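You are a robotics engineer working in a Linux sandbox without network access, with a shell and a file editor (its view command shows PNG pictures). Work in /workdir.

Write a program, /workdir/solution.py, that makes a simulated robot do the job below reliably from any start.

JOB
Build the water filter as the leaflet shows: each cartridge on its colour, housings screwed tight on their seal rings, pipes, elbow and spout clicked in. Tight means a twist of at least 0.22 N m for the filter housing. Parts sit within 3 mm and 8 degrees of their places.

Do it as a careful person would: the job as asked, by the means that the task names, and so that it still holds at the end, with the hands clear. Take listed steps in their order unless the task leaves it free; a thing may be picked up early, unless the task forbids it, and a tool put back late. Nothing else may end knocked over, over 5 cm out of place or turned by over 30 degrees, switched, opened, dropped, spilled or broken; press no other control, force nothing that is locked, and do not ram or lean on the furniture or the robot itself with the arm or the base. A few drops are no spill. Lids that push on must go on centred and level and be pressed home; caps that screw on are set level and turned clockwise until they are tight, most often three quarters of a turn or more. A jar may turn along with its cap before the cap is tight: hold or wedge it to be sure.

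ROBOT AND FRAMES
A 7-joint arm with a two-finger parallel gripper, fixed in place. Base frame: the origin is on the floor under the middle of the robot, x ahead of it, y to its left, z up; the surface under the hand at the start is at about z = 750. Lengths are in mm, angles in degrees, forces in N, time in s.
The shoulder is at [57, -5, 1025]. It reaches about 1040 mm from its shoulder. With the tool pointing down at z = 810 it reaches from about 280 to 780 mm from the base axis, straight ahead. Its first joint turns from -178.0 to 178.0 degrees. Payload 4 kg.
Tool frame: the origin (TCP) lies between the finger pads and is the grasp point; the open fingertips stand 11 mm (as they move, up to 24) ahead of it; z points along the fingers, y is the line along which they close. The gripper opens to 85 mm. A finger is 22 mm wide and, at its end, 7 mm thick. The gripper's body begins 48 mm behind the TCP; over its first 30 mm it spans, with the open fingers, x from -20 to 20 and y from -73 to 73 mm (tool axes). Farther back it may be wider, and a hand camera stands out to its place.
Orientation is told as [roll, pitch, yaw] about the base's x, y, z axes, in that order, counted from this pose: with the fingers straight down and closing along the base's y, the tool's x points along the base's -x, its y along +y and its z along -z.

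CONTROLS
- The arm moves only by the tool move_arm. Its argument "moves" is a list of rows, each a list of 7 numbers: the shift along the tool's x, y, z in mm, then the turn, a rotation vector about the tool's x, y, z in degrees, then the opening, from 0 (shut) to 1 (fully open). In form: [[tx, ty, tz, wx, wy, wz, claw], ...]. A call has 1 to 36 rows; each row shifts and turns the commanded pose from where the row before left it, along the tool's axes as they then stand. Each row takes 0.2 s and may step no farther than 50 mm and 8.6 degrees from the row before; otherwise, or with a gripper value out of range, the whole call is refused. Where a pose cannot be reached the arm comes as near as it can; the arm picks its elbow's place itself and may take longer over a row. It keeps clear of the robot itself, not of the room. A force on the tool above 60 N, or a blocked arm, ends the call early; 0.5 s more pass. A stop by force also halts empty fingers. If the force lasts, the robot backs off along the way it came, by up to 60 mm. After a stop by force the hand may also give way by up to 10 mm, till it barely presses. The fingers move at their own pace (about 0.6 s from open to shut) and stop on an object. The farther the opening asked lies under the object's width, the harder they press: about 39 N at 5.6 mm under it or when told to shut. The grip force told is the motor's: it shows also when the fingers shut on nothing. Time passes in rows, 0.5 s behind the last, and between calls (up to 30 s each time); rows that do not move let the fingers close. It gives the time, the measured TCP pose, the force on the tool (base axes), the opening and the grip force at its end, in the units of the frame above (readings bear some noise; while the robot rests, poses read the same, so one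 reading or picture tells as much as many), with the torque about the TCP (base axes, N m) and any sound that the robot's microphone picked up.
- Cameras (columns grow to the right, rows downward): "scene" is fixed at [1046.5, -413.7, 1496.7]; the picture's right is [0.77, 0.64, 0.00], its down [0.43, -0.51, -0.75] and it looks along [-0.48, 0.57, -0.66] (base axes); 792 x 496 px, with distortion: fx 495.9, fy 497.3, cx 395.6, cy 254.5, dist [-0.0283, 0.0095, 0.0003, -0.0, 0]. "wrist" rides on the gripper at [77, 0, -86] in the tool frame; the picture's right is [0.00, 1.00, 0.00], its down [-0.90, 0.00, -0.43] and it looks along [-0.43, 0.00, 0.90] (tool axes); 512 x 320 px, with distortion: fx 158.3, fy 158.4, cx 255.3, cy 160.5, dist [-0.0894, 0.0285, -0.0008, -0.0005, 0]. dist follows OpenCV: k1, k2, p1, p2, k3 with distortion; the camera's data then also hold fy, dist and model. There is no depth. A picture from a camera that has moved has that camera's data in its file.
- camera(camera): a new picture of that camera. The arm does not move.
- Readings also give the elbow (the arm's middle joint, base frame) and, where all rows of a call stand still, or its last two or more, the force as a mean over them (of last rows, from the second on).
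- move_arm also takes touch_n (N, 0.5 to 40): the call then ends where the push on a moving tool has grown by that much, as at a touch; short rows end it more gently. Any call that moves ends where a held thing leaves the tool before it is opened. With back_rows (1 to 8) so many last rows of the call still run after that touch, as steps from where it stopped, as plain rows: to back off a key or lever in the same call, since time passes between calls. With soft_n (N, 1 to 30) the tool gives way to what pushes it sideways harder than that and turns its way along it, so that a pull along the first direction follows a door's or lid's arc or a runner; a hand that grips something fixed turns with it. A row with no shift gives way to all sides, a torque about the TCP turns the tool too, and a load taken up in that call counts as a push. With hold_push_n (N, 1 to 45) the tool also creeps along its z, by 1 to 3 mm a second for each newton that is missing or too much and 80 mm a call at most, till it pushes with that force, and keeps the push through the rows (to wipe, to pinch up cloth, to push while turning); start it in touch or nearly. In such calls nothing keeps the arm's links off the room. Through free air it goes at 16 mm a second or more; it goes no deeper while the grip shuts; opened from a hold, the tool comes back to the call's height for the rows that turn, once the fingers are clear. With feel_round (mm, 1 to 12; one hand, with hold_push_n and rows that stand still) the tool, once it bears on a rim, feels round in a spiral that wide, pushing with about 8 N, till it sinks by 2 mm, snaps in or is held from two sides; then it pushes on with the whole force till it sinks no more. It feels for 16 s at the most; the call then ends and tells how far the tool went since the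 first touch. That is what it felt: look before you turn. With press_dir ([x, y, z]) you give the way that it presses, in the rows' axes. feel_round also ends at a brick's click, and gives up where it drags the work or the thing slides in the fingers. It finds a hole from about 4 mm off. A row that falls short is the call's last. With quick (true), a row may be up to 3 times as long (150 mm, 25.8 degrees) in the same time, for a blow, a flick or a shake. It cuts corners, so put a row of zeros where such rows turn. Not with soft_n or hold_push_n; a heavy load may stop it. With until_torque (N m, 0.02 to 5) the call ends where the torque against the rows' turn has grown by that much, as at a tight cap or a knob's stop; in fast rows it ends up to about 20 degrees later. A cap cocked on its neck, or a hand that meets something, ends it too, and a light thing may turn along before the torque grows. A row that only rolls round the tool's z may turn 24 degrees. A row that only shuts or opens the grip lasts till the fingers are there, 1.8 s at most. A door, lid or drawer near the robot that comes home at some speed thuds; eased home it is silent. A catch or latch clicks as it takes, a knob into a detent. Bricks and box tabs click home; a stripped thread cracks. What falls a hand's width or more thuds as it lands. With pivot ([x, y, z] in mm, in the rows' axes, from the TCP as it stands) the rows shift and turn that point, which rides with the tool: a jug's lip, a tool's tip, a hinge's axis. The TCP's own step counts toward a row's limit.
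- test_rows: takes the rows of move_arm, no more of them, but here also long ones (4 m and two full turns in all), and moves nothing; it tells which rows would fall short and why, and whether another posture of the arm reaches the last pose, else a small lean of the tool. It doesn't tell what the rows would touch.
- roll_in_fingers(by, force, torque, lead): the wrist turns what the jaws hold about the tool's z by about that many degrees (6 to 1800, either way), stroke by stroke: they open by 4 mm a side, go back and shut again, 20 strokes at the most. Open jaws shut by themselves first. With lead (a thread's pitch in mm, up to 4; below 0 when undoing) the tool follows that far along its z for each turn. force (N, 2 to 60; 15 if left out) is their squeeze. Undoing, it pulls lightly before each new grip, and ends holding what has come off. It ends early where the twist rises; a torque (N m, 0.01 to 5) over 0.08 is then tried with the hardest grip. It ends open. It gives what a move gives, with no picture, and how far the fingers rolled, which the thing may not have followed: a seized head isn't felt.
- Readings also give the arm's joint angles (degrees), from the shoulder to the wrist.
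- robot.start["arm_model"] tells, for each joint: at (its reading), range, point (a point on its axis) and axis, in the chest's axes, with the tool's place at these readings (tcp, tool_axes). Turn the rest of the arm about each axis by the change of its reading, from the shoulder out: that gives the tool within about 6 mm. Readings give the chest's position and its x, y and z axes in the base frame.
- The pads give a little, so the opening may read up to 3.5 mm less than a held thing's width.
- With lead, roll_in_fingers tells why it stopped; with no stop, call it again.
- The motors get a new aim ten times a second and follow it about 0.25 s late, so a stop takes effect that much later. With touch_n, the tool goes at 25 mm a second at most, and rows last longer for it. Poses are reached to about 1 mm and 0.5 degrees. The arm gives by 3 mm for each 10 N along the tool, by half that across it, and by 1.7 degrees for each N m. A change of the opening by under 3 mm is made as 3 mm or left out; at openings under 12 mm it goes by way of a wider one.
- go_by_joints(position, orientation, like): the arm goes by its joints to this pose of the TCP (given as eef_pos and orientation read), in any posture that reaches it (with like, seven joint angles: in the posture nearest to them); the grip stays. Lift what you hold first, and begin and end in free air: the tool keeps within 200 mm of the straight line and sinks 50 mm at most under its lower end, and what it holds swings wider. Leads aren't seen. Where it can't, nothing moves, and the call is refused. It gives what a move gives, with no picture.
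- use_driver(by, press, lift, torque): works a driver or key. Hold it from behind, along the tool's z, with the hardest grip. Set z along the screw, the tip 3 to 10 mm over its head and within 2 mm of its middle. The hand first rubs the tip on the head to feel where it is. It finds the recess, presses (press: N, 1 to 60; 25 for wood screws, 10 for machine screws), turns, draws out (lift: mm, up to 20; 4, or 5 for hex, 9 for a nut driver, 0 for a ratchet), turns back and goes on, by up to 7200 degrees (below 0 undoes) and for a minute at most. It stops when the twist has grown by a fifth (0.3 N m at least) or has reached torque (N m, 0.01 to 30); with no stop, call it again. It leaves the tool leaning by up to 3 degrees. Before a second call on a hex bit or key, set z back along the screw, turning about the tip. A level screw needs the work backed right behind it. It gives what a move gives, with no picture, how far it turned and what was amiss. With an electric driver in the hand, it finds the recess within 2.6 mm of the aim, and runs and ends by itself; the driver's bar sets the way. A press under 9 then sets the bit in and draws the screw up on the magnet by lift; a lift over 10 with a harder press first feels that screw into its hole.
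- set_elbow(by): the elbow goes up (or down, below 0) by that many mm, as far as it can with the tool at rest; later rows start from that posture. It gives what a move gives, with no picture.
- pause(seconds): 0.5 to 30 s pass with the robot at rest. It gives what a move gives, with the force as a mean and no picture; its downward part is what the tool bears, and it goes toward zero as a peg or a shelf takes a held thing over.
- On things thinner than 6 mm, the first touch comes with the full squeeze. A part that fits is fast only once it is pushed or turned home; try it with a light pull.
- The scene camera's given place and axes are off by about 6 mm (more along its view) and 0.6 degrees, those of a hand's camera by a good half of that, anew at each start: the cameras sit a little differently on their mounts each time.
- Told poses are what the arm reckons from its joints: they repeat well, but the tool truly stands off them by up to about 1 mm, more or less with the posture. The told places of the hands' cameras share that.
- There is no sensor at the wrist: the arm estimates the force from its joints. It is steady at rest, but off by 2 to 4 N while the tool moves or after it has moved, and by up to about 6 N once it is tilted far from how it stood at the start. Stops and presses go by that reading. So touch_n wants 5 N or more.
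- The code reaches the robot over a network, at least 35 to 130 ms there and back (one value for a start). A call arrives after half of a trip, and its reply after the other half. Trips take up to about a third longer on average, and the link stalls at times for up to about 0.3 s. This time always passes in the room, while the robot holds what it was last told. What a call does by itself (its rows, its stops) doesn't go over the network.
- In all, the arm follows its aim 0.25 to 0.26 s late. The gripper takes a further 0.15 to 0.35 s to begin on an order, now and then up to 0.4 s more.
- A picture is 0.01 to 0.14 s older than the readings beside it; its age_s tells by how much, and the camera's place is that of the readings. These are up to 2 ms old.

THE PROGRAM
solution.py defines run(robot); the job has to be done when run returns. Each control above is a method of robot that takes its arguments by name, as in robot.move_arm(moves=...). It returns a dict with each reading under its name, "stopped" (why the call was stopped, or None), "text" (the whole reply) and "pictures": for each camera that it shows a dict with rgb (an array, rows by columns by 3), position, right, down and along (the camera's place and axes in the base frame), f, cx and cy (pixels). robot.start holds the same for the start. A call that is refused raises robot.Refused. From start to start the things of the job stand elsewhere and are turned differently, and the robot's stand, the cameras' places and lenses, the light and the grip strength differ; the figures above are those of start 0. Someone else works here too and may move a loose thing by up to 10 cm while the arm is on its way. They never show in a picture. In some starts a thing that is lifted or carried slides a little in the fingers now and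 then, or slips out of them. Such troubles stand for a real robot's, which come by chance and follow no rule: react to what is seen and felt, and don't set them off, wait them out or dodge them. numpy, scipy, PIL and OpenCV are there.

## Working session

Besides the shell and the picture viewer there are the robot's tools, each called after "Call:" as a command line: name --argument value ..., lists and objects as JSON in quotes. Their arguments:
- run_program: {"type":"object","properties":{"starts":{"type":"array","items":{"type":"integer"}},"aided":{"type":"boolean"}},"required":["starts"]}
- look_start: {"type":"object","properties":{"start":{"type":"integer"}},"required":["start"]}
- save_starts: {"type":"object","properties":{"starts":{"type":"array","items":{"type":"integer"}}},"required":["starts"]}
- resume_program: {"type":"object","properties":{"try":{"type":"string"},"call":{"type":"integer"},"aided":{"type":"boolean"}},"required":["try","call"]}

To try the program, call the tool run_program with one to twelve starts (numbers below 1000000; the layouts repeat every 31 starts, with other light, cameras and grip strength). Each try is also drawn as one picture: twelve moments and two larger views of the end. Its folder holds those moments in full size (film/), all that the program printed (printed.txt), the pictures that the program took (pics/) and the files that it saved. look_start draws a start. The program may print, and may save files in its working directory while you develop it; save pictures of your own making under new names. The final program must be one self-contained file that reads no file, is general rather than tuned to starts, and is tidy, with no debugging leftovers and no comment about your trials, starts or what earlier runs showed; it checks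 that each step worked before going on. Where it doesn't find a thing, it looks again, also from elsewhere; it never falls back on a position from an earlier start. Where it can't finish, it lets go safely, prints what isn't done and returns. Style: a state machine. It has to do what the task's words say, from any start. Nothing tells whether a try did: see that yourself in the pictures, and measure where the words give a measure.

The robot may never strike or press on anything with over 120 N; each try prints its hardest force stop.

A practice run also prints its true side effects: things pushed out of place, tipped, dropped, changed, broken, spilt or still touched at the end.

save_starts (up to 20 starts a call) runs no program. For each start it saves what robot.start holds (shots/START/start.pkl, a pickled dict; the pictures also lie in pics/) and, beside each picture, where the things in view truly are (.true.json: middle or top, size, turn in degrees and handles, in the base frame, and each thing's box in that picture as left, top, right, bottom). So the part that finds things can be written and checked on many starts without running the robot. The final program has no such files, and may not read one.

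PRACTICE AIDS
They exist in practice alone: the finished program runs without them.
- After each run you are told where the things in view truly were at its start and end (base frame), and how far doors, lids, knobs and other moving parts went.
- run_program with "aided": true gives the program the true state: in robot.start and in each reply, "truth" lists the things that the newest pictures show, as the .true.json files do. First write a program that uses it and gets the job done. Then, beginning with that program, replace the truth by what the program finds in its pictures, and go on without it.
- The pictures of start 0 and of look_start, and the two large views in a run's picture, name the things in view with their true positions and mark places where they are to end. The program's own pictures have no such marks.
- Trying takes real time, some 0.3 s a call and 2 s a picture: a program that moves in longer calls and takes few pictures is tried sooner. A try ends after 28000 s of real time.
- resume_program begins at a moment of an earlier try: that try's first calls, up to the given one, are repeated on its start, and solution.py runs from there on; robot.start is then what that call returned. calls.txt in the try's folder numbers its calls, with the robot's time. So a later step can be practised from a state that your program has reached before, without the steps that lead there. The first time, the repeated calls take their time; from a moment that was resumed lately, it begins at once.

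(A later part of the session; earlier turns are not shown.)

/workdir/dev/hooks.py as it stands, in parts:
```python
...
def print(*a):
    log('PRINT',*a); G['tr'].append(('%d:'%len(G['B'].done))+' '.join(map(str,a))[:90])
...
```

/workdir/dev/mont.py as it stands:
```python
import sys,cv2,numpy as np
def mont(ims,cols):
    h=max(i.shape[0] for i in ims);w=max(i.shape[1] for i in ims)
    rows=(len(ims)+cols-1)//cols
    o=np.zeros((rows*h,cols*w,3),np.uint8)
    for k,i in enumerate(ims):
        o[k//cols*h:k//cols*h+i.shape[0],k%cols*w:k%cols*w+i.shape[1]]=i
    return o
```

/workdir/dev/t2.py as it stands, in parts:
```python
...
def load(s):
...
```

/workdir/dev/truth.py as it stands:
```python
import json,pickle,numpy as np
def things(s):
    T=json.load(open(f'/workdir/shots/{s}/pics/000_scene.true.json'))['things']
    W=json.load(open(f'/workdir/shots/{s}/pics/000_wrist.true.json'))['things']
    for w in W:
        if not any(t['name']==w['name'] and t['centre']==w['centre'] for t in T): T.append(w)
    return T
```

```bash
cd /workdir; cat src/j_move.py; cat dev/mk.sh dev/hooks.py dev/v2.py dev/vf.py dev/f.sh dev/ed.py
```

```text
# ---------------------------------------------------------------------------------------------- moving about


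class Mover:
    """Takes the hand, and the part that it holds, from place to place and looks at things."""

    def __init__(self, arm, eye, scene):
        self.arm, self.eye, self.scene = arm, eye, scene
        self.carried = self.load = None

    def room(self):
        return Room(self.scene, self.arm.kinematics, self.carried)

    def holds(self):
        return self.load is not None and self.arm.width > max(2.5, self.load.width - 6)

    def require(self, arrived):
        if self.load and not self.holds():
            raise Trouble(f'the {self.carried.kind.name} slipped out of the fingers')
        if not arrived:
            raise Trouble(f'a move ended early: {self.arm.stopped or "out of reach"}')

    def travel(self, target):
        """Rise, swing over at the travelling height and come down to the target."""
        arm, room = self.arm, self.room()
        step = 25.0 if self.load else 40.0
        high, end = (room.overhead(T, arm.width, self.load) for T in (arm.tool, target))
        solved = arm.kinematics.solve(end)
        if solved is None:
            raise Trouble('the place is out of reach')
        if np.linalg.norm(high[:3, 3] - arm.tool[:3, 3]) > 3:
            self.require(arm.move(high, step) or np.linalg.norm(arm.force) < 15)
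        count = int(max(np.abs(solved[0] - arm.joints).max() / 6.5, np.linalg.norm(end[:3, 3] - arm.tool[:3, 3]) / step)) + 1
        shares = np.linspace(0, 1, count + 1)[:, None]
        path = arm.kinematics.forward(arm.joints + shares * (solved[0] - arm.joints))
        offset = untwist(inverse(path[0]) @ arm.tool)
        path = [room.overhead(T @ twist(offset * (1 - share)), arm.width, self.load) for T, share in zip(path[1:-1], shares[1:])]
        if not arm.follow(path + [end]):
            self.require(np.linalg.norm(arm.force) < 15)
            self.require(arm.move(room.overhead(raised(arm.tool, 50), arm.width, self.load), step) or np.linalg.norm(arm.force) < 15)
            self.require(arm.go_by_joints(room.overhead(raised(end, 50), arm.width, self.load), solved[0]))
            self.require(arm.move(end, step))
        if end[2, 3] > target[2, 3] + 0.5:
            self.require(arm.move(target, 15, touch_n=15))
        self.require(True)

    def viewpoint(self, point, height, aside=0.0, azimuth=0.0, leans=(0, 15, 30, 45)):
        """A tool pose whose camera looks down on a point, from a little to its side; as near to that as the arm can."""
        kinematics, radial, room = self.arm.kinematics, bearing(point), self.room()
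        for outward, share in product((0, 60, 120), (1, 0.75, 0.5, 0)):
            facing, tools = radial + share * azimuth, []
            for lean in leans:
                tool = pointing((0, 0, 0), facing, lean)
                camera = point + height * (Z - np.tan(np.radians(lean - 8)) * heading(facing))
                camera += aside * heading(radial + 90) + outward * heading(radial)
                tools.append(shift(camera - (tool @ self.eye.mount)[:3, 3]) @ tool)
            for tool in sorted(tools, key=lambda T: max(kinematics.stretch(T), kinematics.span - 10)):
                tool = room.overhead(tool, self.arm.width, self.load)
                if kinematics.solve(tool) is not None:
                    return tool
        raise Trouble('the place cannot be looked at')

    def look_at(self, point, height=240.0, **options):
        self.travel(self.viewpoint(point, height, **options))
        return self.eye.look()

    def close_on(self, thing, grasp, tool):
        """Come at a part along the fingers and close them on it."""
        arm = self.arm
        self.require(arm.move(backed(tool, 14)) and arm.move(tool, 7, rest=1, touch_n=9))
        arm.set_opening(0)
        arm.follow([arm.aim], rest=1)
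        if not -4.5 < arm.width - grasp.width < 4:
            closed = arm.width
            arm.set_opening(grasp.opening)
            raise Trouble(f'the fingers closed to {closed:.0f} mm, not on the {thing.kind.name}')
        held = inverse(arm.tool) @ thing.pose
        self.carried, self.load = thing, Load(thing.kind.shape, shift(0, -(held @ grasp.pose)[1, 3], 0) @ held, arm.width)

    def lift(self, height):
        """Lift the part straight up; tells whether it came free, and stops pulling if it holds fast."""
        arm, free = self.arm, self.arm.force
        stuck = not arm.rise(height, step=5, touch_n=11) and arm.force[2] < free[2] - 5
        self.require(True)
        if stuck:
            arm.unload(free)
        return not stuck

    def let_go(self):
        """Open the fingers as far as there is room, and draw them back."""
        arm, room, thing = self.arm, self.room(), self.carried
        skin = apply(self.load.pose, self.load.shape.skin)
        way = [arm.tool, *straight(arm.tool, backed(arm.tool, STAND_OFF), 15)]

        def clear(width):
            own = min(box_distance(finger_boxes(width), skin + [0, 0, back]).min() for back in range(0, int(STAND_OFF), 6))
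            return min(own - 2, *(room.hand_gap(T, width) for T in way), 3.0)

        thing.pose = arm.tool @ self.load.pose
        self.carried = self.load = None
        arm.set_opening(max((min(arm.width + play, FULL_WIDTH) for play in (20, 15, 10)), key=clear))
        self.require(arm.move(backed(arm.tool, STAND_OFF), 12))
#!/bin/bash
cd /workdir; cat src/[a-z]_*.py dev/hooks.py "$@" > solution.py; python3 -m py_compile solution.py


# ======== development hooks (not part of the final program)
import pickle,time,builtins,os,traceback,functools
np.set_printoptions(precision=1,suppress=True,linewidth=220)
LOG=open('log.txt','w'); os.makedirs('v',exist_ok=True); G={'n':0,'t':0,'B':None,'tr':[],'t0':time.time()}
START=int(os.getcwd().split('start')[-1].split('_')[0])
def log(*a): builtins.print('%d|%.0f'%(G.get('calls',0),G['t']),*a,file=LOG,flush=True)
def print(*a):
    log('PRINT',*a); G['tr'].append(('%d:'%len(G['B'].done))+' '.join(map(str,a))[:90])
def f1(v): return '['+' '.join('%.1f'%x for x in v)+']'
def dump_scene(name):
    b=G['B']; sc=b.scene
    pickle.dump(dict(base=sc.base,tray=sc.tray,leaflet=sc.leaflet,ground=sc.ground,things=[(KINDS.index(t.kind),t.pose,t.mounted) for t in sc.things],part=sc.things.index(b.part) if b.part in sc.things else None,done=[sc.things.index(t) for _,t in b.done],
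        order=[KINDS.index(s.kind) for s in b.steps or []],white=np.median(b.eye.whites,axis=0),correction=b.eye.correction,told_mount=b.eye.told_mount,kin=b.arm.kinematics.__dict__),open(f'v/{name}.pkl','wb'))
class Spy:
    def __init__(s,r): s._r=r
    def __getattr__(s,n):
        f=getattr(s._r,n)
        if n in('start','Refused'): return f
        def g(**k):
            r=f(**k); G['calls']=G.get('calls',0)+1
            if n!='camera':
                G['t']=r['t']; o={a:b for a,b in k.items() if a not in('moves','position','orientation','like','press_dir','seconds')}
                log('   .',n[:4],len(k.get('moves',[])),o or '','p',f1(r['eef_pos']),'F',f1(r.get('mean force',r['wrist_force'])),'Mz %.2f w %.1f'%(r['wrist_torque'][2],r['grip_width']),r['stopped'] or '',r.get('heard',''),
                    [l for l in r['text'].split('\n') if 'fe' in l or 'short' in l] if 'feel_round' in k or 'short' in r['text'] else '')
            return r
        return g
def wrap_(cls,name,after):
    f=getattr(cls,name)
    @functools.wraps(f)
    def g(s,*a,**k):
        r=f(s,*a,**k); after(s,r,*a,**k); return r
    setattr(cls,name,g)
def saved(s,v):
    G['n']+=1; v.n=G['n']; d={k:getattr(v,k) for k in('told','pose','tool','width','rgb','focus','centre','lens','white')}; b=G['B']
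    d['state']=G.get('state'); d['base']=b.scene.base; d['things']=[(KINDS.index(t.kind),t.pose) for t in b.scene.things]; d['part']=b.scene.things.index(b.part) if b.part in b.scene.things else None
    if b.mover.load: d['load']=(KINDS.index(b.mover.carried.kind),b.grip)
    pickle.dump(d,open('v/%d.pkl'%v.n,'wb')); log('  view',v.n)
wrap_(Eye,'look',saved)
wrap_(Eye,'calibrate',lambda s,r,*a:log(' cal',untwist(s.correction)))
wrap_(Scene,'measure',lambda s,r,t,*a,**k:(t is G['B'].part or r.support<.55 or k) and log(' measure',t.kind.name,'%.2f/%d'%(r.support,r.sought),'moved',f1(apply(r.pose,t.kind.shape.middle)-t.middle),'at',f1(apply(r.pose,t.kind.shape.middle)),'up',np.round(r.pose[2,:3],2).tolist()))
wrap_(Scene,'refit_base',lambda s,r,*a,**k:log(' base %.2f/%d'%(r.support,r.sought),np.round(untwist(inverse(s.base)@r.pose),2).tolist()))
wrap_(Scene,'search',lambda s,r,k,*a,**kw:log(' search',k.name,[f1(t.middle) for t in s.loose(k)],'MISSING'*s.missing(k)))
wrap_(Builder,'seen_at_seat',lambda s,r,*a:log(' atseat %.2f/%d'%(r.support,r.sought),f1(s.offset(a[0],r.pose))))
_refit=Scene.refit
def refit(s,t,views,slack=(3,3,2,6,6,6),*a):
    r=_refit(s,t,views,slack,*a)
    if slack[0]==0.7: log(' near %.2f/%d'%(r.support,r.sought),f1(apply(r.pose,t.kind.shape.middle)-t.middle))
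    return r
Scene.refit=refit
_fp=fit_pose
def fit_pose(shape,guess,views,slack,*a,**k):
    r=_fp(shape,guess,views,slack,*a,**k)
    if slack is HELD or slack is SLID or slack is FALLEN: G.setdefault('fits',[]).append((r.support,r.sought))
    return r
_ex=Builder.examine_load
def ex(s,*a):
    g=s.grip; G['fits']=[]; v=_ex(s,*a); P=shift(0,0,fingertip(s.arm.width)-6); F=G['fits']
    log(' inhand %.2f/%d'%F[0],'loose %.2f'%max(F[1:14])[0] if F[1:] else '','again %.2f %.2f'%(F[14][0],F[15][0]) if F[14:] else '','SLID' if g is not s.grip else '',f1(untwist(inverse(P)@s.mover.load.pose@inverse(g)@P))); return v
Builder.examine_load=ex
def planned(s,tr,*a):
    dump_scene('plan%d'%G['n'])
    if tr.thing is None: return log(' plan NONE')
    A=tr.thing.pose@tr.twin@tr.grasp.pose; B=tr.place.pose@tr.grasp.pose
    log(' plan',tr.thing.kind.name,'seat yaw %d'%wrap(bearing(tr.place.pose[:3,0])-bearing(s.scene.base[:3,0])) if tr.place.seat else 'park','cost %.1f w%d gc%.1f lean %d>%d'%(tr.cost,tr.grasp.width,tr.grasp.cost,angle_between(A[:3,2],-Z),angle_between(B[:3,2],-Z)),'r %d>%d'%(np.hypot(*A[:2,3]),np.hypot(*B[:2,3])))
wrap_(Planner,'plan',planned)
for st in State:
    if hasattr(Builder,st.name.lower()):
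        def mk(n,f):
            def g(s):
                G['state']=n; log(n.upper(),len(s.done),s.step.kind.name if s.steps else '','real %d'%(time.time()-G['t0']))
                if n=='next_step':
                    dump_scene('step%d'%len(s.done))
                    if 'hook' in G and G['hook'](s): return State.END
                return f(s)
            return g
        setattr(Builder,st.name.lower(),mk(st.name.lower(),getattr(Builder,st.name.lower())))
def run(robot):
    b=G['B']=Builder(Spy(robot))
    try: b.run()
    except Exception: log(traceback.format_exc()); builtins.print(traceback.format_exc()[-600:])
    builtins.print('done %d t=%d real=%d'%(len(b.done),G['t'],time.time()-G['t0']),' | '.join(G['tr']))
MOST_TROUBLES=4
def give_up(s):
    print('SKIP',s.step.kind.name if s.steps else '')
    return State.END
Builder.give_up=give_up
wrap_(Builder,'tighten',lambda s,r:log(' tight',r))
def hook(s):
    if G['t']>3000: return True
G['hook']=hook
# focused tests, chosen by START//3100: 1 spout only, 2 cartridge drops, 3 housing drops, 4 plug drops, 5 rings only, 6 ring drops
MODE=START//3100; RNG=np.random.default_rng(START)
_fk=Builder.find_kit
def fk(s):
    r=_fk(s)
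    keep={1:[12],2:[6,7,8],3:[9,10],4:[0,1,2,12],5:[3,4,5],6:[3,4,5]}.get(MODE)
    if keep:
        if MODE==1:
            ph=[apply(s.seat_pose(st,st.seating.home),st.kind.shape.skin) for st in s.steps[:3]+s.steps[9:12]]; fx=Scene.fixtures
            s.scene.fixtures=lambda:fx(s.scene)+ph
        s.steps=[s.steps[k] for k in keep]; G['n_steps']=len(keep)
    return r
Builder.find_kit=fk
if MODE: G['hook']=lambda s:not s.steps or G['t']>1500
_tr=Mover.travel
def tr(s,target):
    b=G['B']; key=len(b.done)
    if MODE in(2,3,4,6) and s.load and G['state']=='carry' and key not in G.setdefault('dropped',set()):
        G['dropped'].add(key); share=RNG.choice([0,0.3,0.6,1.0]); room=s.room(); log('DROP',share)
        if share==1: _tr(s,target)
        else:
            s.arm.move(room.overhead(s.arm.tool,s.arm.width,s.load),25)
            if share: _tr(s,room.overhead(shift(share*(target-s.arm.tool)[:3,3]*[1,1,0])@s.arm.tool,s.arm.width,s.load))
        s.arm.set_opening(s.arm.width+12); s.arm.move(raised(s.arm.tool,25)); s.arm.set_opening(0); s.require(True)
    return _tr(s,target)
Mover.travel=tr
f () 
{ 
    awk -F'|' -v a=$2 -v b=$3 '$1>=a && $1<=b' runs/$1/log.txt | grep -v "view\|paus" | sed -e 's/stopped in row/STOP/' -e "s/{'touch_n': \([0-9]*\)}/t\1/" -e 's/   *\. / /' -e 's/; the commanded pose.*//' -e 's/the force on the tool changed by as much as was asked/touch/' -e 's/^\([0-9]*\)|[0-9]*/\1/' | cut -c1-${4:-130}
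}
g(){ grep -v "   \. " /workdir/runs/$1/log.txt | awk -v a="$2" '$0~a{p=1} p' | awk '/view/{v=$3; next} {print "v" v, $0}' | grep -v "measure.*0.00/0\|search\| near\| base 0" | sed 's/ real [0-9]*//' | cut -c1-${4:-130} | head -${3:-60}; }
def sub(f,a,b,n=1):
    f='/workdir/'+f if '/' in f else '/workdir/src/'+f+'.py'
    s=open(f).read(); assert s.count(a)>=1,(f,a[:80]); open(f,'w').write(s.replace(a,b) if n==0 else s.replace(a,b,n))
def between(f,a,b,new):
    """replace from marker a up to (not including) marker b"""
    f='/workdir/'+f if '/' in f else '/workdir/src/'+f+'.py'
    s=open(f).read(); i=s.index(a); j=s.index(b,i+1) if b else len(s); open(f,'w').write(s[:i]+new+s[j:])
```

```bash
cd /workdir; cp -r src src_ctx7; . dev/f.sh; g 019_start3116 "NEXT_STEP" 45 150; cat dev/lv.py; cat dev/t2.py
```

```text
v 49|72 NEXT_STEP 0 spout
v 49|72 LOCATE 0 spout
v18 56|109  measure spout 0.78/320 moved [-1.1 0.7 2.3] at [899.5 74.7 765.9] up [-1.0, -0.04, -0.07]
v18 56|109 PLAN 0 spout
v18 56|109  plan spout park cost 15.8 w18 gc2.9 lean 17>16 r 862>664
v18 56|109  plan spout park cost 15.8 w18 gc2.9 lean 17>16 r 862>664
v18 56|109 PICK 0 spout
v19 62|144  measure spout 0.71/437 moved [-0.7 0.8 3.0] at [898.8 75.5 768.9] up [-0.97, -0.23, -0.09]
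v19 62|144 PLAN 0 spout
v19 62|144  plan spout park cost 15.0 w18 gc2.9 lean 16>12 r 862>672
v19 62|144  plan spout park cost 15.0 w18 gc2.9 lean 16>12 r 862>672
v19 62|144 PICK 0 spout
v20 68|173  measure spout 0.69/571 moved [-0.5 0.0 1.4] at [898.3 75.5 770.3] up [-0.96, -0.27, -0.1]
v20 73|180 CARRY 0 spout
v21 75|181  inhand 0.71/100 loose 0.85   [-0.5 0.0 -0.6 -1.6 0.1 1.0]
v21 78|197 SET_DOWN 0 spout
v22 80|198  inhand 0.64/96 loose 0.69   [0.0 0.0 0.0 0.0 0.0 0.0]
v22 89|210 LOCATE 0 spout
v24 97|219  measure spout 0.77/326 moved [1.2 0.6 0.1] at [222.4 592.1 757.4] up [-1.0, 0.0, -0.04]
v24 97|219 PLAN 0 spout
v24 97|219  plan spout seat yaw 29 cost 7.5 w10 gc1.1 lean 32>59 r 653>705
v24 97|219 PICK 0 spout
v25 103|241  measure spout 0.71/503 moved [0.5 0.1 -0.0] at [222.9 592.3 757.4] up [-1.0, 0.0, -0.04]
v25 108|248 CARRY 0 spout
v26 110|249  inhand 0.83/107    [-0.5 1.0 -0.0 -1.8 -3.6 -1.1]
v26 113|260 SEAT 0 spout
v27 115|262  inhand 0.67/104 loose 0.72   [-0.0 0.0 -0.0 0.0 0.0 0.0]
v28 118|264  inhand 0.70/104 loose 0.71   [-0.0 0.0 -0.0 0.0 0.0 0.0]
v29 132|285  inhand 0.62/96 loose 0.68   [-0.0 0.0 -0.0 0.0 0.0 0.0]
v29 152|315 CHECK 0 spout
v31 158|326  atseat 0.13/286 [-8.5 0.1 4.8 2.4 0.8 32.6]
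v31 158|326 PRINT CHECK: the spout is not in its seat
v31 158|326 RECOVER 0 spout
v31 159|328 SURVEY 0 spout
v41 192|382  measure spout 0.13/419 moved [3.9 1.1 -1.8] at [694.3 158.9 866.9] up [0.07, 0.07, 0.99]
v41 192|382  atseat 0.13/416 [2.8 -1.9 -4.6 -1.6 -1.4 -17.6]
v41 192|382  atseat 0.13/356 [1.7 0.4 6.7 -0.7 -1.0 58.4]
v41 192|382  atseat 0.13/422 [1.4 0.5 5.1 -0.2 -0.9 74.7]
v41 192|382  atseat 0.13/392 [1.5 0.4 8.8 -0.2 -0.6 120.1]
v41 192|382  atseat 0.11/379 [2.7 -0.5 -0.2 2.4 -1.4 -177.1]
v41 192|382  atseat 0.13/370 [1.6 0.1 -2.0 -0.1 -0.5 -116.7]
v41 192|382  atseat 0.17/400 [1.5 0.4 -0.4 0.0 -1.1 -101.8]
v41 192|382  atseat 0.14/436 [1.0 0.7 2.9 -0.4 -2.0 -38.3]
v59 246|460 PRINT SURVEY: no spout is found
v59 246|460 RECOVER 0 spout
exec(open('/workdir/dev/lib.py').read())
def lv(run,n):
    d=pickle.load(open(f'/workdir/runs/{run}/v/{n}.pkl','rb')); v=mkview(d,d['white'] if int(run[:3])>14 else None); v.n=n; return v
def lscene(run,name):
    d=pickle.load(open(f'/workdir/runs/{run}/v/{name}.pkl','rb')); sc=Scene(); sc.base,sc.tray,sc.leaflet,sc.ground=d['base'],d['tray'],d['leaflet'],d['ground']
    sc.things=[Thing(KINDS[k],T,m) for k,T,m in d['things']]; kin=Kinematics.__new__(Kinematics); kin.__dict__=d['kin']; return sc,kin,(sc.things[d['part']] if d['part'] is not None else None),d
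if __name__=='__main__' and len(sys.argv)>2 and sys.argv[1].isdigit():
    # lv.py cols run:n[:half[:x,y,z]] ...   crop round the step's part with its believed pose
    ims=[]
    for a in sys.argv[2:]:
        r,n,*k=a.split(':'); v=lv(r,n); d=v.d
        if k and k[0]=='f': im=cv2.convertScaleAbs(v.rgb[:,:,::-1],alpha=1.3)
        else:
            if 'load' in d: sh,T=KINDS[d['load'][0]].shape,v.tool@d['load'][1]
            else: kk,T=d['things'][d['part'] or 0]; sh=KINDS[kk].shape
            c=apply(T,sh.middle) if len(k)<2 else np.array(k[1].split(','),float)
            im=overlay(v,[(sh,T)] if len(k)<2 else [],c,float(k[0]) if k else sh.reach*1.6,n=330,gain=1.2)
        cv2.putText(im,a[4:],(5,15),0,0.45,(0,0,255),1); ims.append(im)
    cv2.imwrite('/workdir/dev/z.png',mont(ims,int(sys.argv[1])))
exec(open('/workdir/dev/survey.py').read().split("if __name")[0])
import os
def load(s):
    if isinstance(s,str):
        d=pickle.load(open(s,'rb')); sc=Scene(); sc.base,sc.tray,sc.leaflet,sc.ground=d['base'],d['tray'],d['leaflet'],d['ground']; sc.things=[Thing(KINDS[k],T,m) for k,T,m in d['things']]
        return sc
    if not os.path.exists(f'dev/sc{s}.pkl'):
        d=pickle.load(open(f'dev/scene{s}.pkl','rb')); sc=Scene(); sc.base,sc.tray,sc.leaflet=d['base'],d['tray'],d['leaflet']; sc.things=[Thing(KINDS[k],T) for k,T in d['things']]
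        V,B=survey(s); sc.map_ground(V[1:])
        for t in sc.things: t.pose=sc.measure(t,V[1:]).pose
        pickle.dump(dict(base=sc.base,tray=sc.tray,leaflet=sc.leaflet,ground=sc.ground,things=[(KINDS.index(t.kind),t.pose,t.mounted) for t in sc.things]),open(f'dev/sc{s}.pkl','wb'))
    return load(f'dev/sc{s}.pkl')
def simulate(sc,kin,name,only=None):
    P=Planner(sc,kin); o=name+' '; t0=time.time()
    steps=[(PIPES,a,PLUGGED) for a in PIPE_SEATS]+[(ELBOWS,INLET,PLUGGED)]+[(RINGS,a,SLIPPED_ON) for a in NECKS]+[(k,a,LOWERED_IN) for k,a in zip(CARTRIDGES,NECKS)]+[(HOUSINGS,a,SCREWED_ON) for a in NECKS]+[(SPOUTS,OUTLET,PLUGGED)]
    for kind,at,S in steps:
        goal=Place(sc.base@shift(*at,S.release),S.rise,True); home=sc.base@shift(*at,S.home)
        th=min(sc.loose(kind),key=P.ease)
        for n in range(7):
            if only and kind not in only: break
            t1=time.time(); tr=P.plan(th,goal); dt=time.time()-t1
            if not np.isfinite(tr.cost): o+=kind.name[:3]+':NONE '; break
            a=tr.thing.pose@tr.twin@tr.grasp.pose; b=tr.place.pose@tr.grasp.pose
            o+='%s%s(%.1f w%d %d>%d%s) '%(tr.thing.kind.name[:3],'' if tr.place.seat else '-park',tr.cost,tr.grasp.width,angle_between(a[:3,2],-Z),angle_between(b[:3,2],-Z),' t%d'%dt if dt>8 else '') if tr.cost>2.5 or not tr.place.seat or n else ''
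            tr.thing.pose=tr.place.pose
            if not tr.place.seat: tr.thing.pose=tr.thing.kind.lying(tr.thing.pose,sc.floor(tr.thing.middle)); continue
            for k in range(5):
                yaw=untwist(inverse(home)@th.pose)[5]
                if not kind.swivels or abs(yaw)<3: break
                try: t1=time.time(); _,g,tools=P.swivel(th,-yaw); o+='t%d:'%(time.time()-t1)
                except Trouble: o+='NOSWIVEL '; break
                th.pose=tools[-1]@inverse(g.pose); o+='sw%d(w%d l%d) '%(yaw,g.width,angle_between(tools[0][:3,2],-Z))
            break
        if kind.pushes:
            try: P.push(th,home,kind.twins)
            except Trouble: o+='NOPUSH:%s '%kind.name
        th.mounted=True; th.pose=home
    print(o,'t%.0f'%(time.time()-t0),flush=True)
if __name__=='__main__':
  for s in [int(a) for a in sys.argv[1:]] or LAY:
    simulate(load(s),Kinematics(pickle.load(open(f'shots/{s}/start.pkl','rb'))),'L%d'%s)
```

```bash
cd /workdir; . dev/f.sh; f 019_start3116 113 152 140; python3 dev/lv.py 4 019_start3116:25:60 019_start3116:26:110 019_start3116:27:110 019_start3116:28:110 019_start3116:26:f 019_start3116:28:f; cat dev/lib.py
```

```text
113 move 6 t15 p [682.6 182.5 890.1] F [0.0 1.8 -0.7] Mz -0.30 w 9.9   
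113 SEAT 0 spout real 345
115  inhand 0.67/104 loose 0.72   [-0.0 0.0 -0.0 0.0 0.0 0.0]
115  base 0.87/78 [-0.65, -0.01, 0.09, -0.12, -0.03, -0.04]
116 move 2 t9 p [680.5 182.9 884.7] F [-0.2 1.3 -1.2] Mz -0.16 w 9.9   
118  inhand 0.70/104 loose 0.71   [-0.0 0.0 -0.0 0.0 0.0 0.0]
118  base 0.86/81 [0.02, 0.12, -0.07, -0.01, 0.09, 0.14]
119 move 2 t9 p [680.5 182.7 878.4] F [-0.1 1.4 -0.8] Mz -0.18 w 9.9   
121 move 3  p [680.5 183.0 875.2] F [0.0 1.6 -1.2] Mz -0.29 w 9.9   
122 move 3  p [680.7 182.9 874.6] F [-0.9 1.5 2.6] Mz -0.29 w 9.9   
123 move 3  p [682.1 182.7 874.3] F [-0.4 1.6 6.0] Mz -0.36 w 9.9   
124 move 3  p [682.8 182.5 873.9] F [-0.4 1.4 9.1] Mz -0.33 w 9.9   
125 move 16  p [683.3 182.3 873.5] F [1.3 -0.2 6.9] Mz -0.28 w 9.9   
126 move 3  p [683.2 182.3 873.4] F [0.1 -0.1 11.1] Mz -0.26 w 9.9   
127 move 16  p [684.5 181.7 871.9] F [1.8 -0.6 8.5] Mz -0.14 w 9.9   
128 move 4  p [682.9 182.3 872.4] F [1.3 0.6 3.4] Mz -0.27 w 9.9   
129 move 3  p [682.5 182.3 872.5] F [1.0 0.7 0.1] Mz -0.21 w 9.9   
130 move 4 t11 p [680.5 183.1 884.2] F [-1.4 1.8 -2.3] Mz -0.07 w 9.9   
132  inhand 0.62/96 loose 0.68   [-0.0 0.0 -0.0 0.0 0.0 0.0]
132  base 0.88/81 [-0.08, -0.19, 0.04, 0.01, -0.04, 0.02]
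133 move 2 t9 p [682.8 181.7 879.0] F [-0.9 1.0 -2.4] Mz -0.02 w 9.9   
135 move 3  p [682.8 182.1 876.0] F [-1.1 0.8 -2.4] Mz 0.02 w 9.9   
136 move 3  p [683.3 181.4 872.9] F [-0.7 0.7 -2.2] Mz -0.01 w 9.9   
137 move 3  p [683.8 181.7 872.4] F [-1.2 0.9 2.9] Mz -0.04 w 9.9   
138 move 3  p [683.8 181.7 872.2] F [-0.8 1.2 5.6] Mz -0.07 w 9.9   
139 move 3  p [685.2 181.6 871.7] F [-0.3 1.1 8.9] Mz -0.09 w 9.9   
140 move 16  p [686.1 180.9 870.5] F [2.1 1.2 8.6] Mz -0.19 w 9.9   
141 move 16  p [685.2 181.4 870.0] F [1.9 1.7 6.4] Mz -0.41 w 9.9   
142 move 3  p [686.0 181.0 869.6] F [1.1 2.1 10.4] Mz -0.39 w 9.9   
143 move 3  p [687.2 181.0 869.4] F [1.7 1.7 14.3] Mz -0.44 w 9.9   
144 move 3  p [688.5 180.1 868.6] F [1.5 1.1 16.3] Mz -0.35 w 9.9   
145 move 3  p [689.1 180.2 868.4] F [1.2 0.5 20.1] Mz -0.26 w 9.9   
146 move 3  p [690.1 179.7 867.8] F [0.5 0.4 23.0] Mz -0.27 w 9.9   
147 move 6  p [687.6 180.6 868.7] F [2.3 1.3 7.3] Mz -0.35 w 9.9   
148 move 4  p [686.3 181.2 869.4] F [0.4 1.4 2.3] Mz -0.30 w 9.9   
149 move 3  p [685.9 181.6 869.2] F [0.3 1.6 1.2] Mz -0.23 w 9.9   
150 move 3  p [685.4 181.6 869.4] F [0.4 1.8 0.7] Mz -0.25 w 9.9   
151 move 1  p [685.1 182.4 868.8] F [-0.9 1.8 -0.6] Mz -0.19 w 19.7   
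152 move 4  p [649.5 193.0 894.5] F [-0.9 1.7 -0.8] Mz -0.29 w 19.7   
152 CHECK 0 spout real 449
import glob,sys,pickle,json,time
sys.path.insert(0,'/workdir/dev')
for f in sorted(glob.glob('/workdir/src/[a-z]_*.py')): exec(compile(open(f).read(),f,'exec'))
from mont import mont
from truth import things
np.set_printoptions(precision=2,suppress=True,linewidth=200)
def overlay(view,items,target,half,n=400,edges=(),gain=1.4):
    """undistorted crop aimed at target with model contours (items: list of (shape,T))"""
    P=view.pose; z=unit(target-P[:3,3]); x=unit(P[:3,0]-z*(z@P[:3,0])); y=np.cross(z,x)
    g=np.linspace(-half,half,n); G=target+g[None,:,None]*x+g[:,None,None]*y
    uv=view.project(G).astype(np.float32)
    im=cv2.convertScaleAbs(cv2.remap(np.ascontiguousarray(view.rgb[:,:,::-1]),uv,None,cv2.INTER_CUBIC),alpha=gain*150/np.exp(view.white[2]))
    D=np.linalg.norm(target-P[:3,3])
    def dot(r,c):
        q=np.c_[r@x,r@y]/(r@z)[:,None]*D; q=(q+half)/(2*half)*(n-1)
        for u in q:
            if abs(u).max()<5000: cv2.circle(im,(int(u[0]*16),int(u[1]*16)),16,c,-1,cv2.LINE_AA,4)
    for sh,T in items:
        pts=visible_contours(view,sh,T)[0]
        if len(pts): dot(apply(T,pts)-P[:3,3],(0,255,255))
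    for e in edges:
        if len(e.pixels): dot(view.rays(e.pixels),(0,0,255))
    return im
def tpose(t,z=None):
    c=np.array(t['centre'],float)
    if z is not None: c[2]=z
    return shift(c)@turn(Z,t['yaw'])
def hand_mask_rough(v):
    v.free[186:]=0; v.free[186:255,205:305]=1
def mkview(d,white=None):
    v=View(dict(right=d['told'][:3,0],down=d['told'][:3,1],along=d['told'][:3,2],position=d['told'][:3,3],f=d['focus'][0],fy=d['focus'][1],cx=d['centre'][0],cy=d['centre'][1],dist=d['lens'],rgb=d['rgb']),[] if white is None else [white]*3)
    v.pose=d['pose']; v.tool=d['tool']; v.width=d['width']; v.name=d.get('name'); v.d=d; mask_hand(v,v.tool,v.width); return v
class FakeEye(Eye):
    def __init__(s): s.correction=np.eye(4)
    def place(s,v): v.pose=v.told@s.correction
def recal(V,cal,B0):
    e=FakeEye(); B=e.calibrate(cal,B0)
    for v in V: e.place(v)
    return B,e.correction
```

View /workdir/dev/z.png

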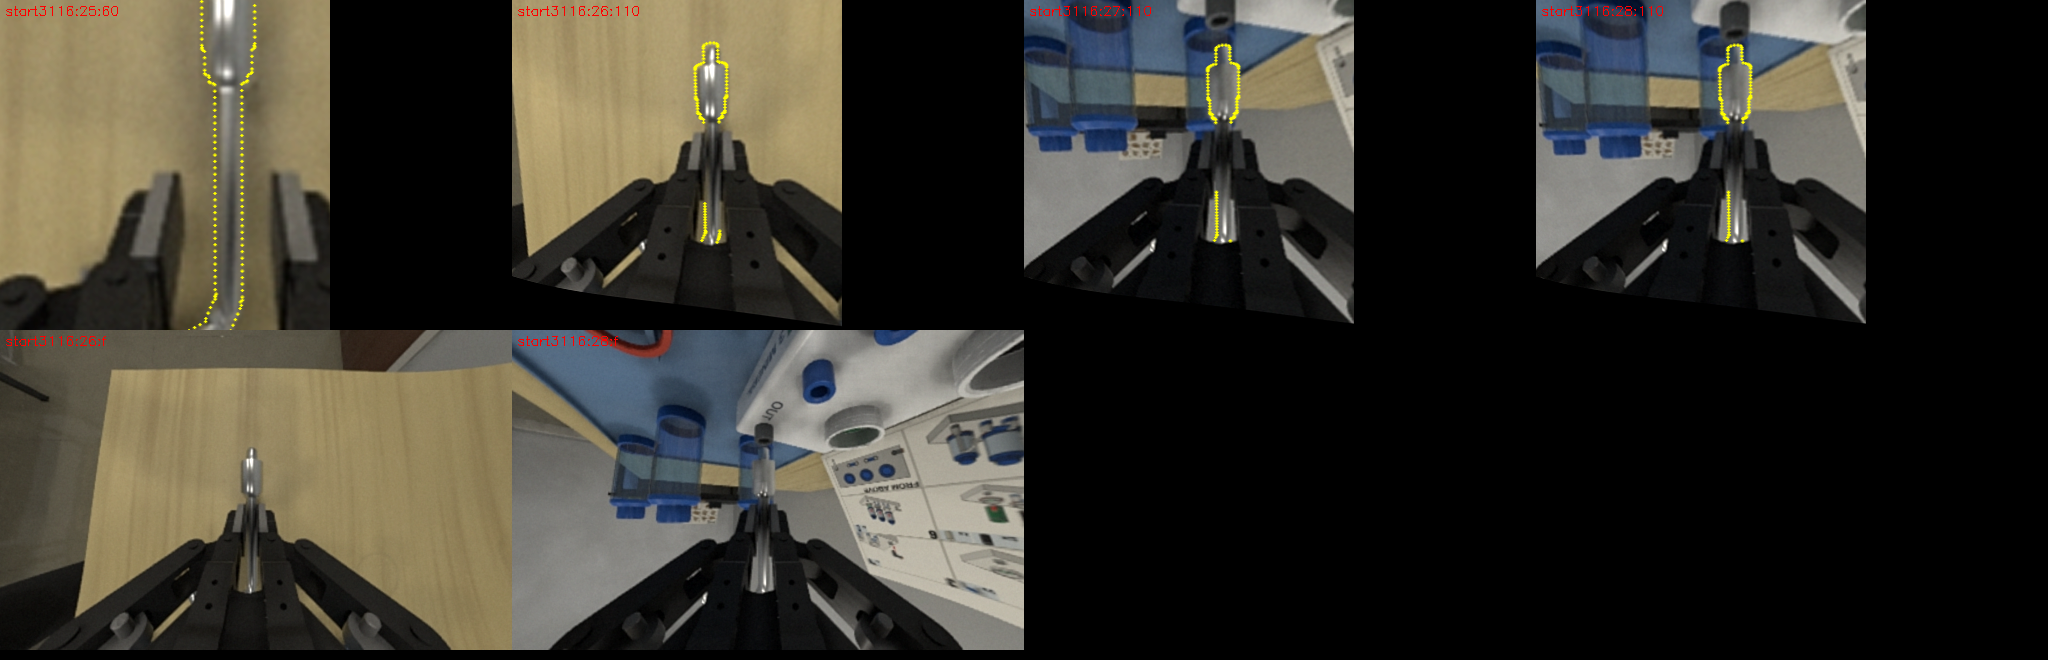

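```bash
cd /workdir; cat dev/vr.py; sed -n 110,116p runs/019_start3116/calls.txt | cut -c1-150; grep -n "" /tmp/v.py | head -20; python3 - <<'E'
import json
t=json.load(open('shots/16/pics/000_scene.true.json')) if False else None
import glob
f=sorted(glob.glob('shots/16/**/*.true.json',recursive=True))[0]
d=json.load(open(f)); d=d if isinstance(d,list) else d.get('things',d)
print([x for x in d if 'spout' in str(x.get('name'))])
E
```

```text
# resume variant: needs FROM=(run, pickle name), optional FIRST (state name), UNTIL (number of done steps)
def run(robot):
    d=pickle.load(open('/workdir/runs/%s/v/%s.pkl'%FROM,'rb')); s0=pickle.load(open('/workdir/shots/%d/start.pkl'%(START%31),'rb'))
    sp=Spy(robot); sp.start={**s0,**robot.pause(seconds=0.5),'pictures':s0['pictures']}
    b=G['B']=Builder(sp); b.arm.kinematics.__dict__=d['kin']; b.eye.told_mount,b.eye.correction=d['told_mount'],d['correction']; b.eye.whites[:]=[d['white']]*9
    b.arm.opening=b.arm.width
    sc=b.scene; sc.base,sc.tray,sc.leaflet,sc.ground=d['base'],d['tray'],d['leaflet'],d['ground']; sc.things=[Thing(KINDS[k],T,m) for k,T,m in d['things']]
    order=[KINDS[k] for k in pickle.load(open('/workdir/runs/%s/v/step0.pkl'%FROM[0],'rb'))['order']][6:9]
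    st=([Step(PIPES,at,PLUGGED) for at in PIPE_SEATS]+[Step(ELBOWS,INLET,PLUGGED)]+[Step(RINGS,at,SLIPPED_ON) for at in NECKS]+[Step(k,at,LOWERED_IN) for k,at in zip(order,NECKS)]+[Step(HOUSINGS,at,SCREWED_ON) for at in NECKS]+[Step(SPOUTS,OUTLET,PLUGGED)])
    b.done=[(s,sc.things[i]) for s,i in zip(st,d['done'])]; b.steps=st[len(b.done):]
    def first():
        if 'prep' in globals(): return prep(b)
        return State.NEXT_STEP
    b.find_kit=first
    G['hook']=lambda s:len(s.done)>=UNTIL or G['t']>TMAX
    try: b.run()
    except Exception: log(traceback.format_exc()); builtins.print(traceback.format_exc()[-600:])
    builtins.print('done %d t=%d real=%d'%(len(b.done),G['t'],time.time()-G['t0']),' | '.join(G['tr']))
UNTIL,TMAX=14,9999
def in_seat(b):
    b.part=b.scene.loose(b.step.kind)[0]; b.part.pose=b.seat_pose(b.step,b.step.seating.home); return State.CHECK
110 249.3 s camera
111 251.0 s move_arm
112 256.7 s move_arm
113 260.4 s move_arm
114 261.5 s pause
115 261.6 s camera
116 263.3 s move_arm
1:FROM=('017_start109','step5'); UNTIL=6; prep=in_seat
[{'name': 'filter spout', 'centre': [899.0, 76.0, 763.0], 'size': [20.0, 65.0, 144.0], 'yaw': -102.0, 'tilt': 93, 'foot_top_z': [750.0, 777.0], 'box': [540, 306, 576, 358]}]
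```

```bash
cd /workdir; . dev/f.sh; for r in 015_start37 017_start115 017_start119 019_start3126; do echo == $r; g $r "NEXT_STEP (12|0) spout" 200 140 | grep "plan\|inhand\|atseat\|PRINT\|PRESS\|SWIV" | head -14; done
```

```text
== 015_start37
v169 1202|1820  plan spout park cost 10.2 w18 gc1.9 lean 12>12 r 791>571
v171 1215|1846  inhand 0.81/232   [0.8 0.7 1.4 0.3 1.1 -0.2]
v172 1220|1862  inhand 0.80/231   [0.5 1.0 0.7 0.4 1.0 -0.3]
v174 1238|1885  plan spout seat yaw 0 cost 4.7 w18 gc1.6 lean 62>29 r 573>665
v176 1251|1912  inhand 0.71/66 loose 0.67  [-0.3 -0.1 -0.5 0.9 2.0 -0.4]
v177 1256|1926  inhand 0.57/65 loose 0.63  [-0.5 0.2 -0.2 0.5 -1.9 -0.6]
v178 1259|1929  inhand 0.56/65 loose 0.59  [-0.6 0.2 -0.6 0.5 -0.5 -0.6]
v180 1279|1952  atseat 0.60/266 [-1.6 -0.4 -0.9 -0.4 -0.5 4.3]
v180 1279|1952 SWIVEL 12 spout
v182 1295|1971  atseat 0.54/248 [1.4 -1.8 -1.5 -0.7 -0.4 -3.4]
v182 1295|1971 SWIVEL 12 spout
v184 1311|1990  atseat 0.54/242 [0.6 -1.3 -1.9 -0.3 0.1 -1.6]
v186 1319|2000  atseat 0.82/101 [0.5 0.7 0.7 1.6 -0.6 -1.7]
v188 1325|2006  atseat 0.52/243 [0.9 -0.7 -2.2 -0.3 0.0 -2.2]
== 017_start115
v139 862|1349  plan spout park cost 15.0 w10 gc1.4 lean 34>34 r 924>639
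v141 875|1374  inhand 0.77/79 loose 0.83  [0.2 0.1 -0.3 0.4 1.0 1.6]
v142 880|1390  inhand 0.85/76   [0.1 0.4 -0.4 0.2 0.2 0.5]
v144 900|1416  plan spout seat yaw 29 cost 7.4 w10 gc1.1 lean 32>59 r 686>722
v146 913|1441  inhand 0.77/125 loose 0.76  [-0.4 0.3 0.4 -0.7 -0.1 0.3]
v147 918|1454  inhand 0.49/123 loose 0.51  [-0.0 0.0 -0.0 0.0 0.0 0.0]
v148 921|1457  inhand 0.59/122 loose 0.61  [-0.0 0.0 -0.0 0.0 0.0 0.0]
v150 941|1484  atseat 0.45/320 [-2.1 -1.0 1.8 0.7 0.8 33.1]
v150 941|1484 SWIVEL 12 spout
v152 958|1508  atseat 0.59/224 [0.8 -1.6 -3.0 -0.1 0.1 -1.6]
v154 965|1518  atseat 0.94/101 [0.5 -0.3 -0.5 1.1 -0.1 1.8]
v156 971|1525  atseat 0.54/259 [2.4 -1.2 -3.4 0.0 -0.3 -3.6]
v156 973|1529 PRINT The water filter is built.
== 017_start119
v174 952|1344  plan spout park cost 12.9 w16 gc1.4 lean 0>0 r 700>672
v175 963|1375 PRINT PICK: the fingers closed to 0 mm, not on the spout
v187 1003|1418  plan spout seat yaw 89 cost 9.3 w18 gc1.6 lean 52>44 r 819>549
v189 1016|1444  inhand 0.47/85 loose 0.50  [-0.0 -0.0 -0.0 0.0 0.0 0.0]
v190 1022|1460  inhand 0.68/89 loose 0.78  [-0.0 -0.0 -0.0 0.0 0.0 0.0]
v191 1025|1463  inhand 0.70/89 loose 0.82  [-0.0 -0.0 -0.0 0.0 0.0 0.0]
v193 1047|1494  atseat 0.53/227 [-0.1 -0.7 6.0 -0.9 1.2 87.9]
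v193 1047|1494 PRESS 12 spout
v193 1050|1501 PRINT PRESS: a move ended early: stopped in row 3: the force on the tool changed by as much as was asked; the commanded pose 
v203 1082|1536  atseat 0.23/290 [0.1 0.1 -4.0 -1.6 1.3 8.9]
v203 1082|1536  atseat 0.24/376 [-0.5 2.0 -4.1 0.6 0.5 42.4]
v203 1082|1536  atseat 0.61/390 [-0.4 0.1 3.5 -2.0 3.6 93.7]
v203 1082|1536  atseat 0.29/347 [-0.1 1.3 2.9 2.4 0.0 154.5]
v203 1082|1536  atseat 0.24/327 [-0.9 1.5 -1.1 1.6 1.4 164.6]
== 019_start3126
v18 56|107  plan spout park cost 12.9 w16 gc1.4 lean 0>0 r 700>672
v19 67|144 PRINT PICK: the fingers closed to 0 mm, not on the spout
v31 107|191  plan spout park cost 13.0 w11 gc1.4 lean 4>4 r 711>682
v34 123|232  inhand 0.25/197 loose 0.69 again 0.26 0.76 SLID [-4.0 0.1 2.5 -4.9 -3.3 3.7]
v35 129|250  inhand 0.73/193 loose 0.77   [0.4 -0.2 -1.3 -0.8 -0.2 -0.0]
v37 146|269  plan spout seat yaw 29 cost 6.7 w10 gc0.6 lean 33>59 r 693>550
v39 159|303  inhand 0.81/134    [-0.6 0.5 0.5 -0.8 1.7 -0.8]
v40 164|315  inhand 0.60/131 loose 0.62   [0.0 -0.0 -0.0 0.0 0.0 0.0]
v41 167|318  inhand 0.64/138 loose 0.53   [0.0 -0.0 -0.0 0.0 0.0 0.0]
v43 185|344  atseat 0.58/283 [-4.4 -1.2 -0.9 0.7 0.7 25.5]
v43 185|344 PRINT CHECK: the spout is not in its seat
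v55 223|391  atseat 0.54/206 [0.8 -0.6 0.4 0.0 -2.2 30.4]
v55 223|391 SWIVEL 0 spout
v57 239|415  atseat 0.59/211 [-1.2 -1.1 -0.0 -0.1 0.5 0.2]
```

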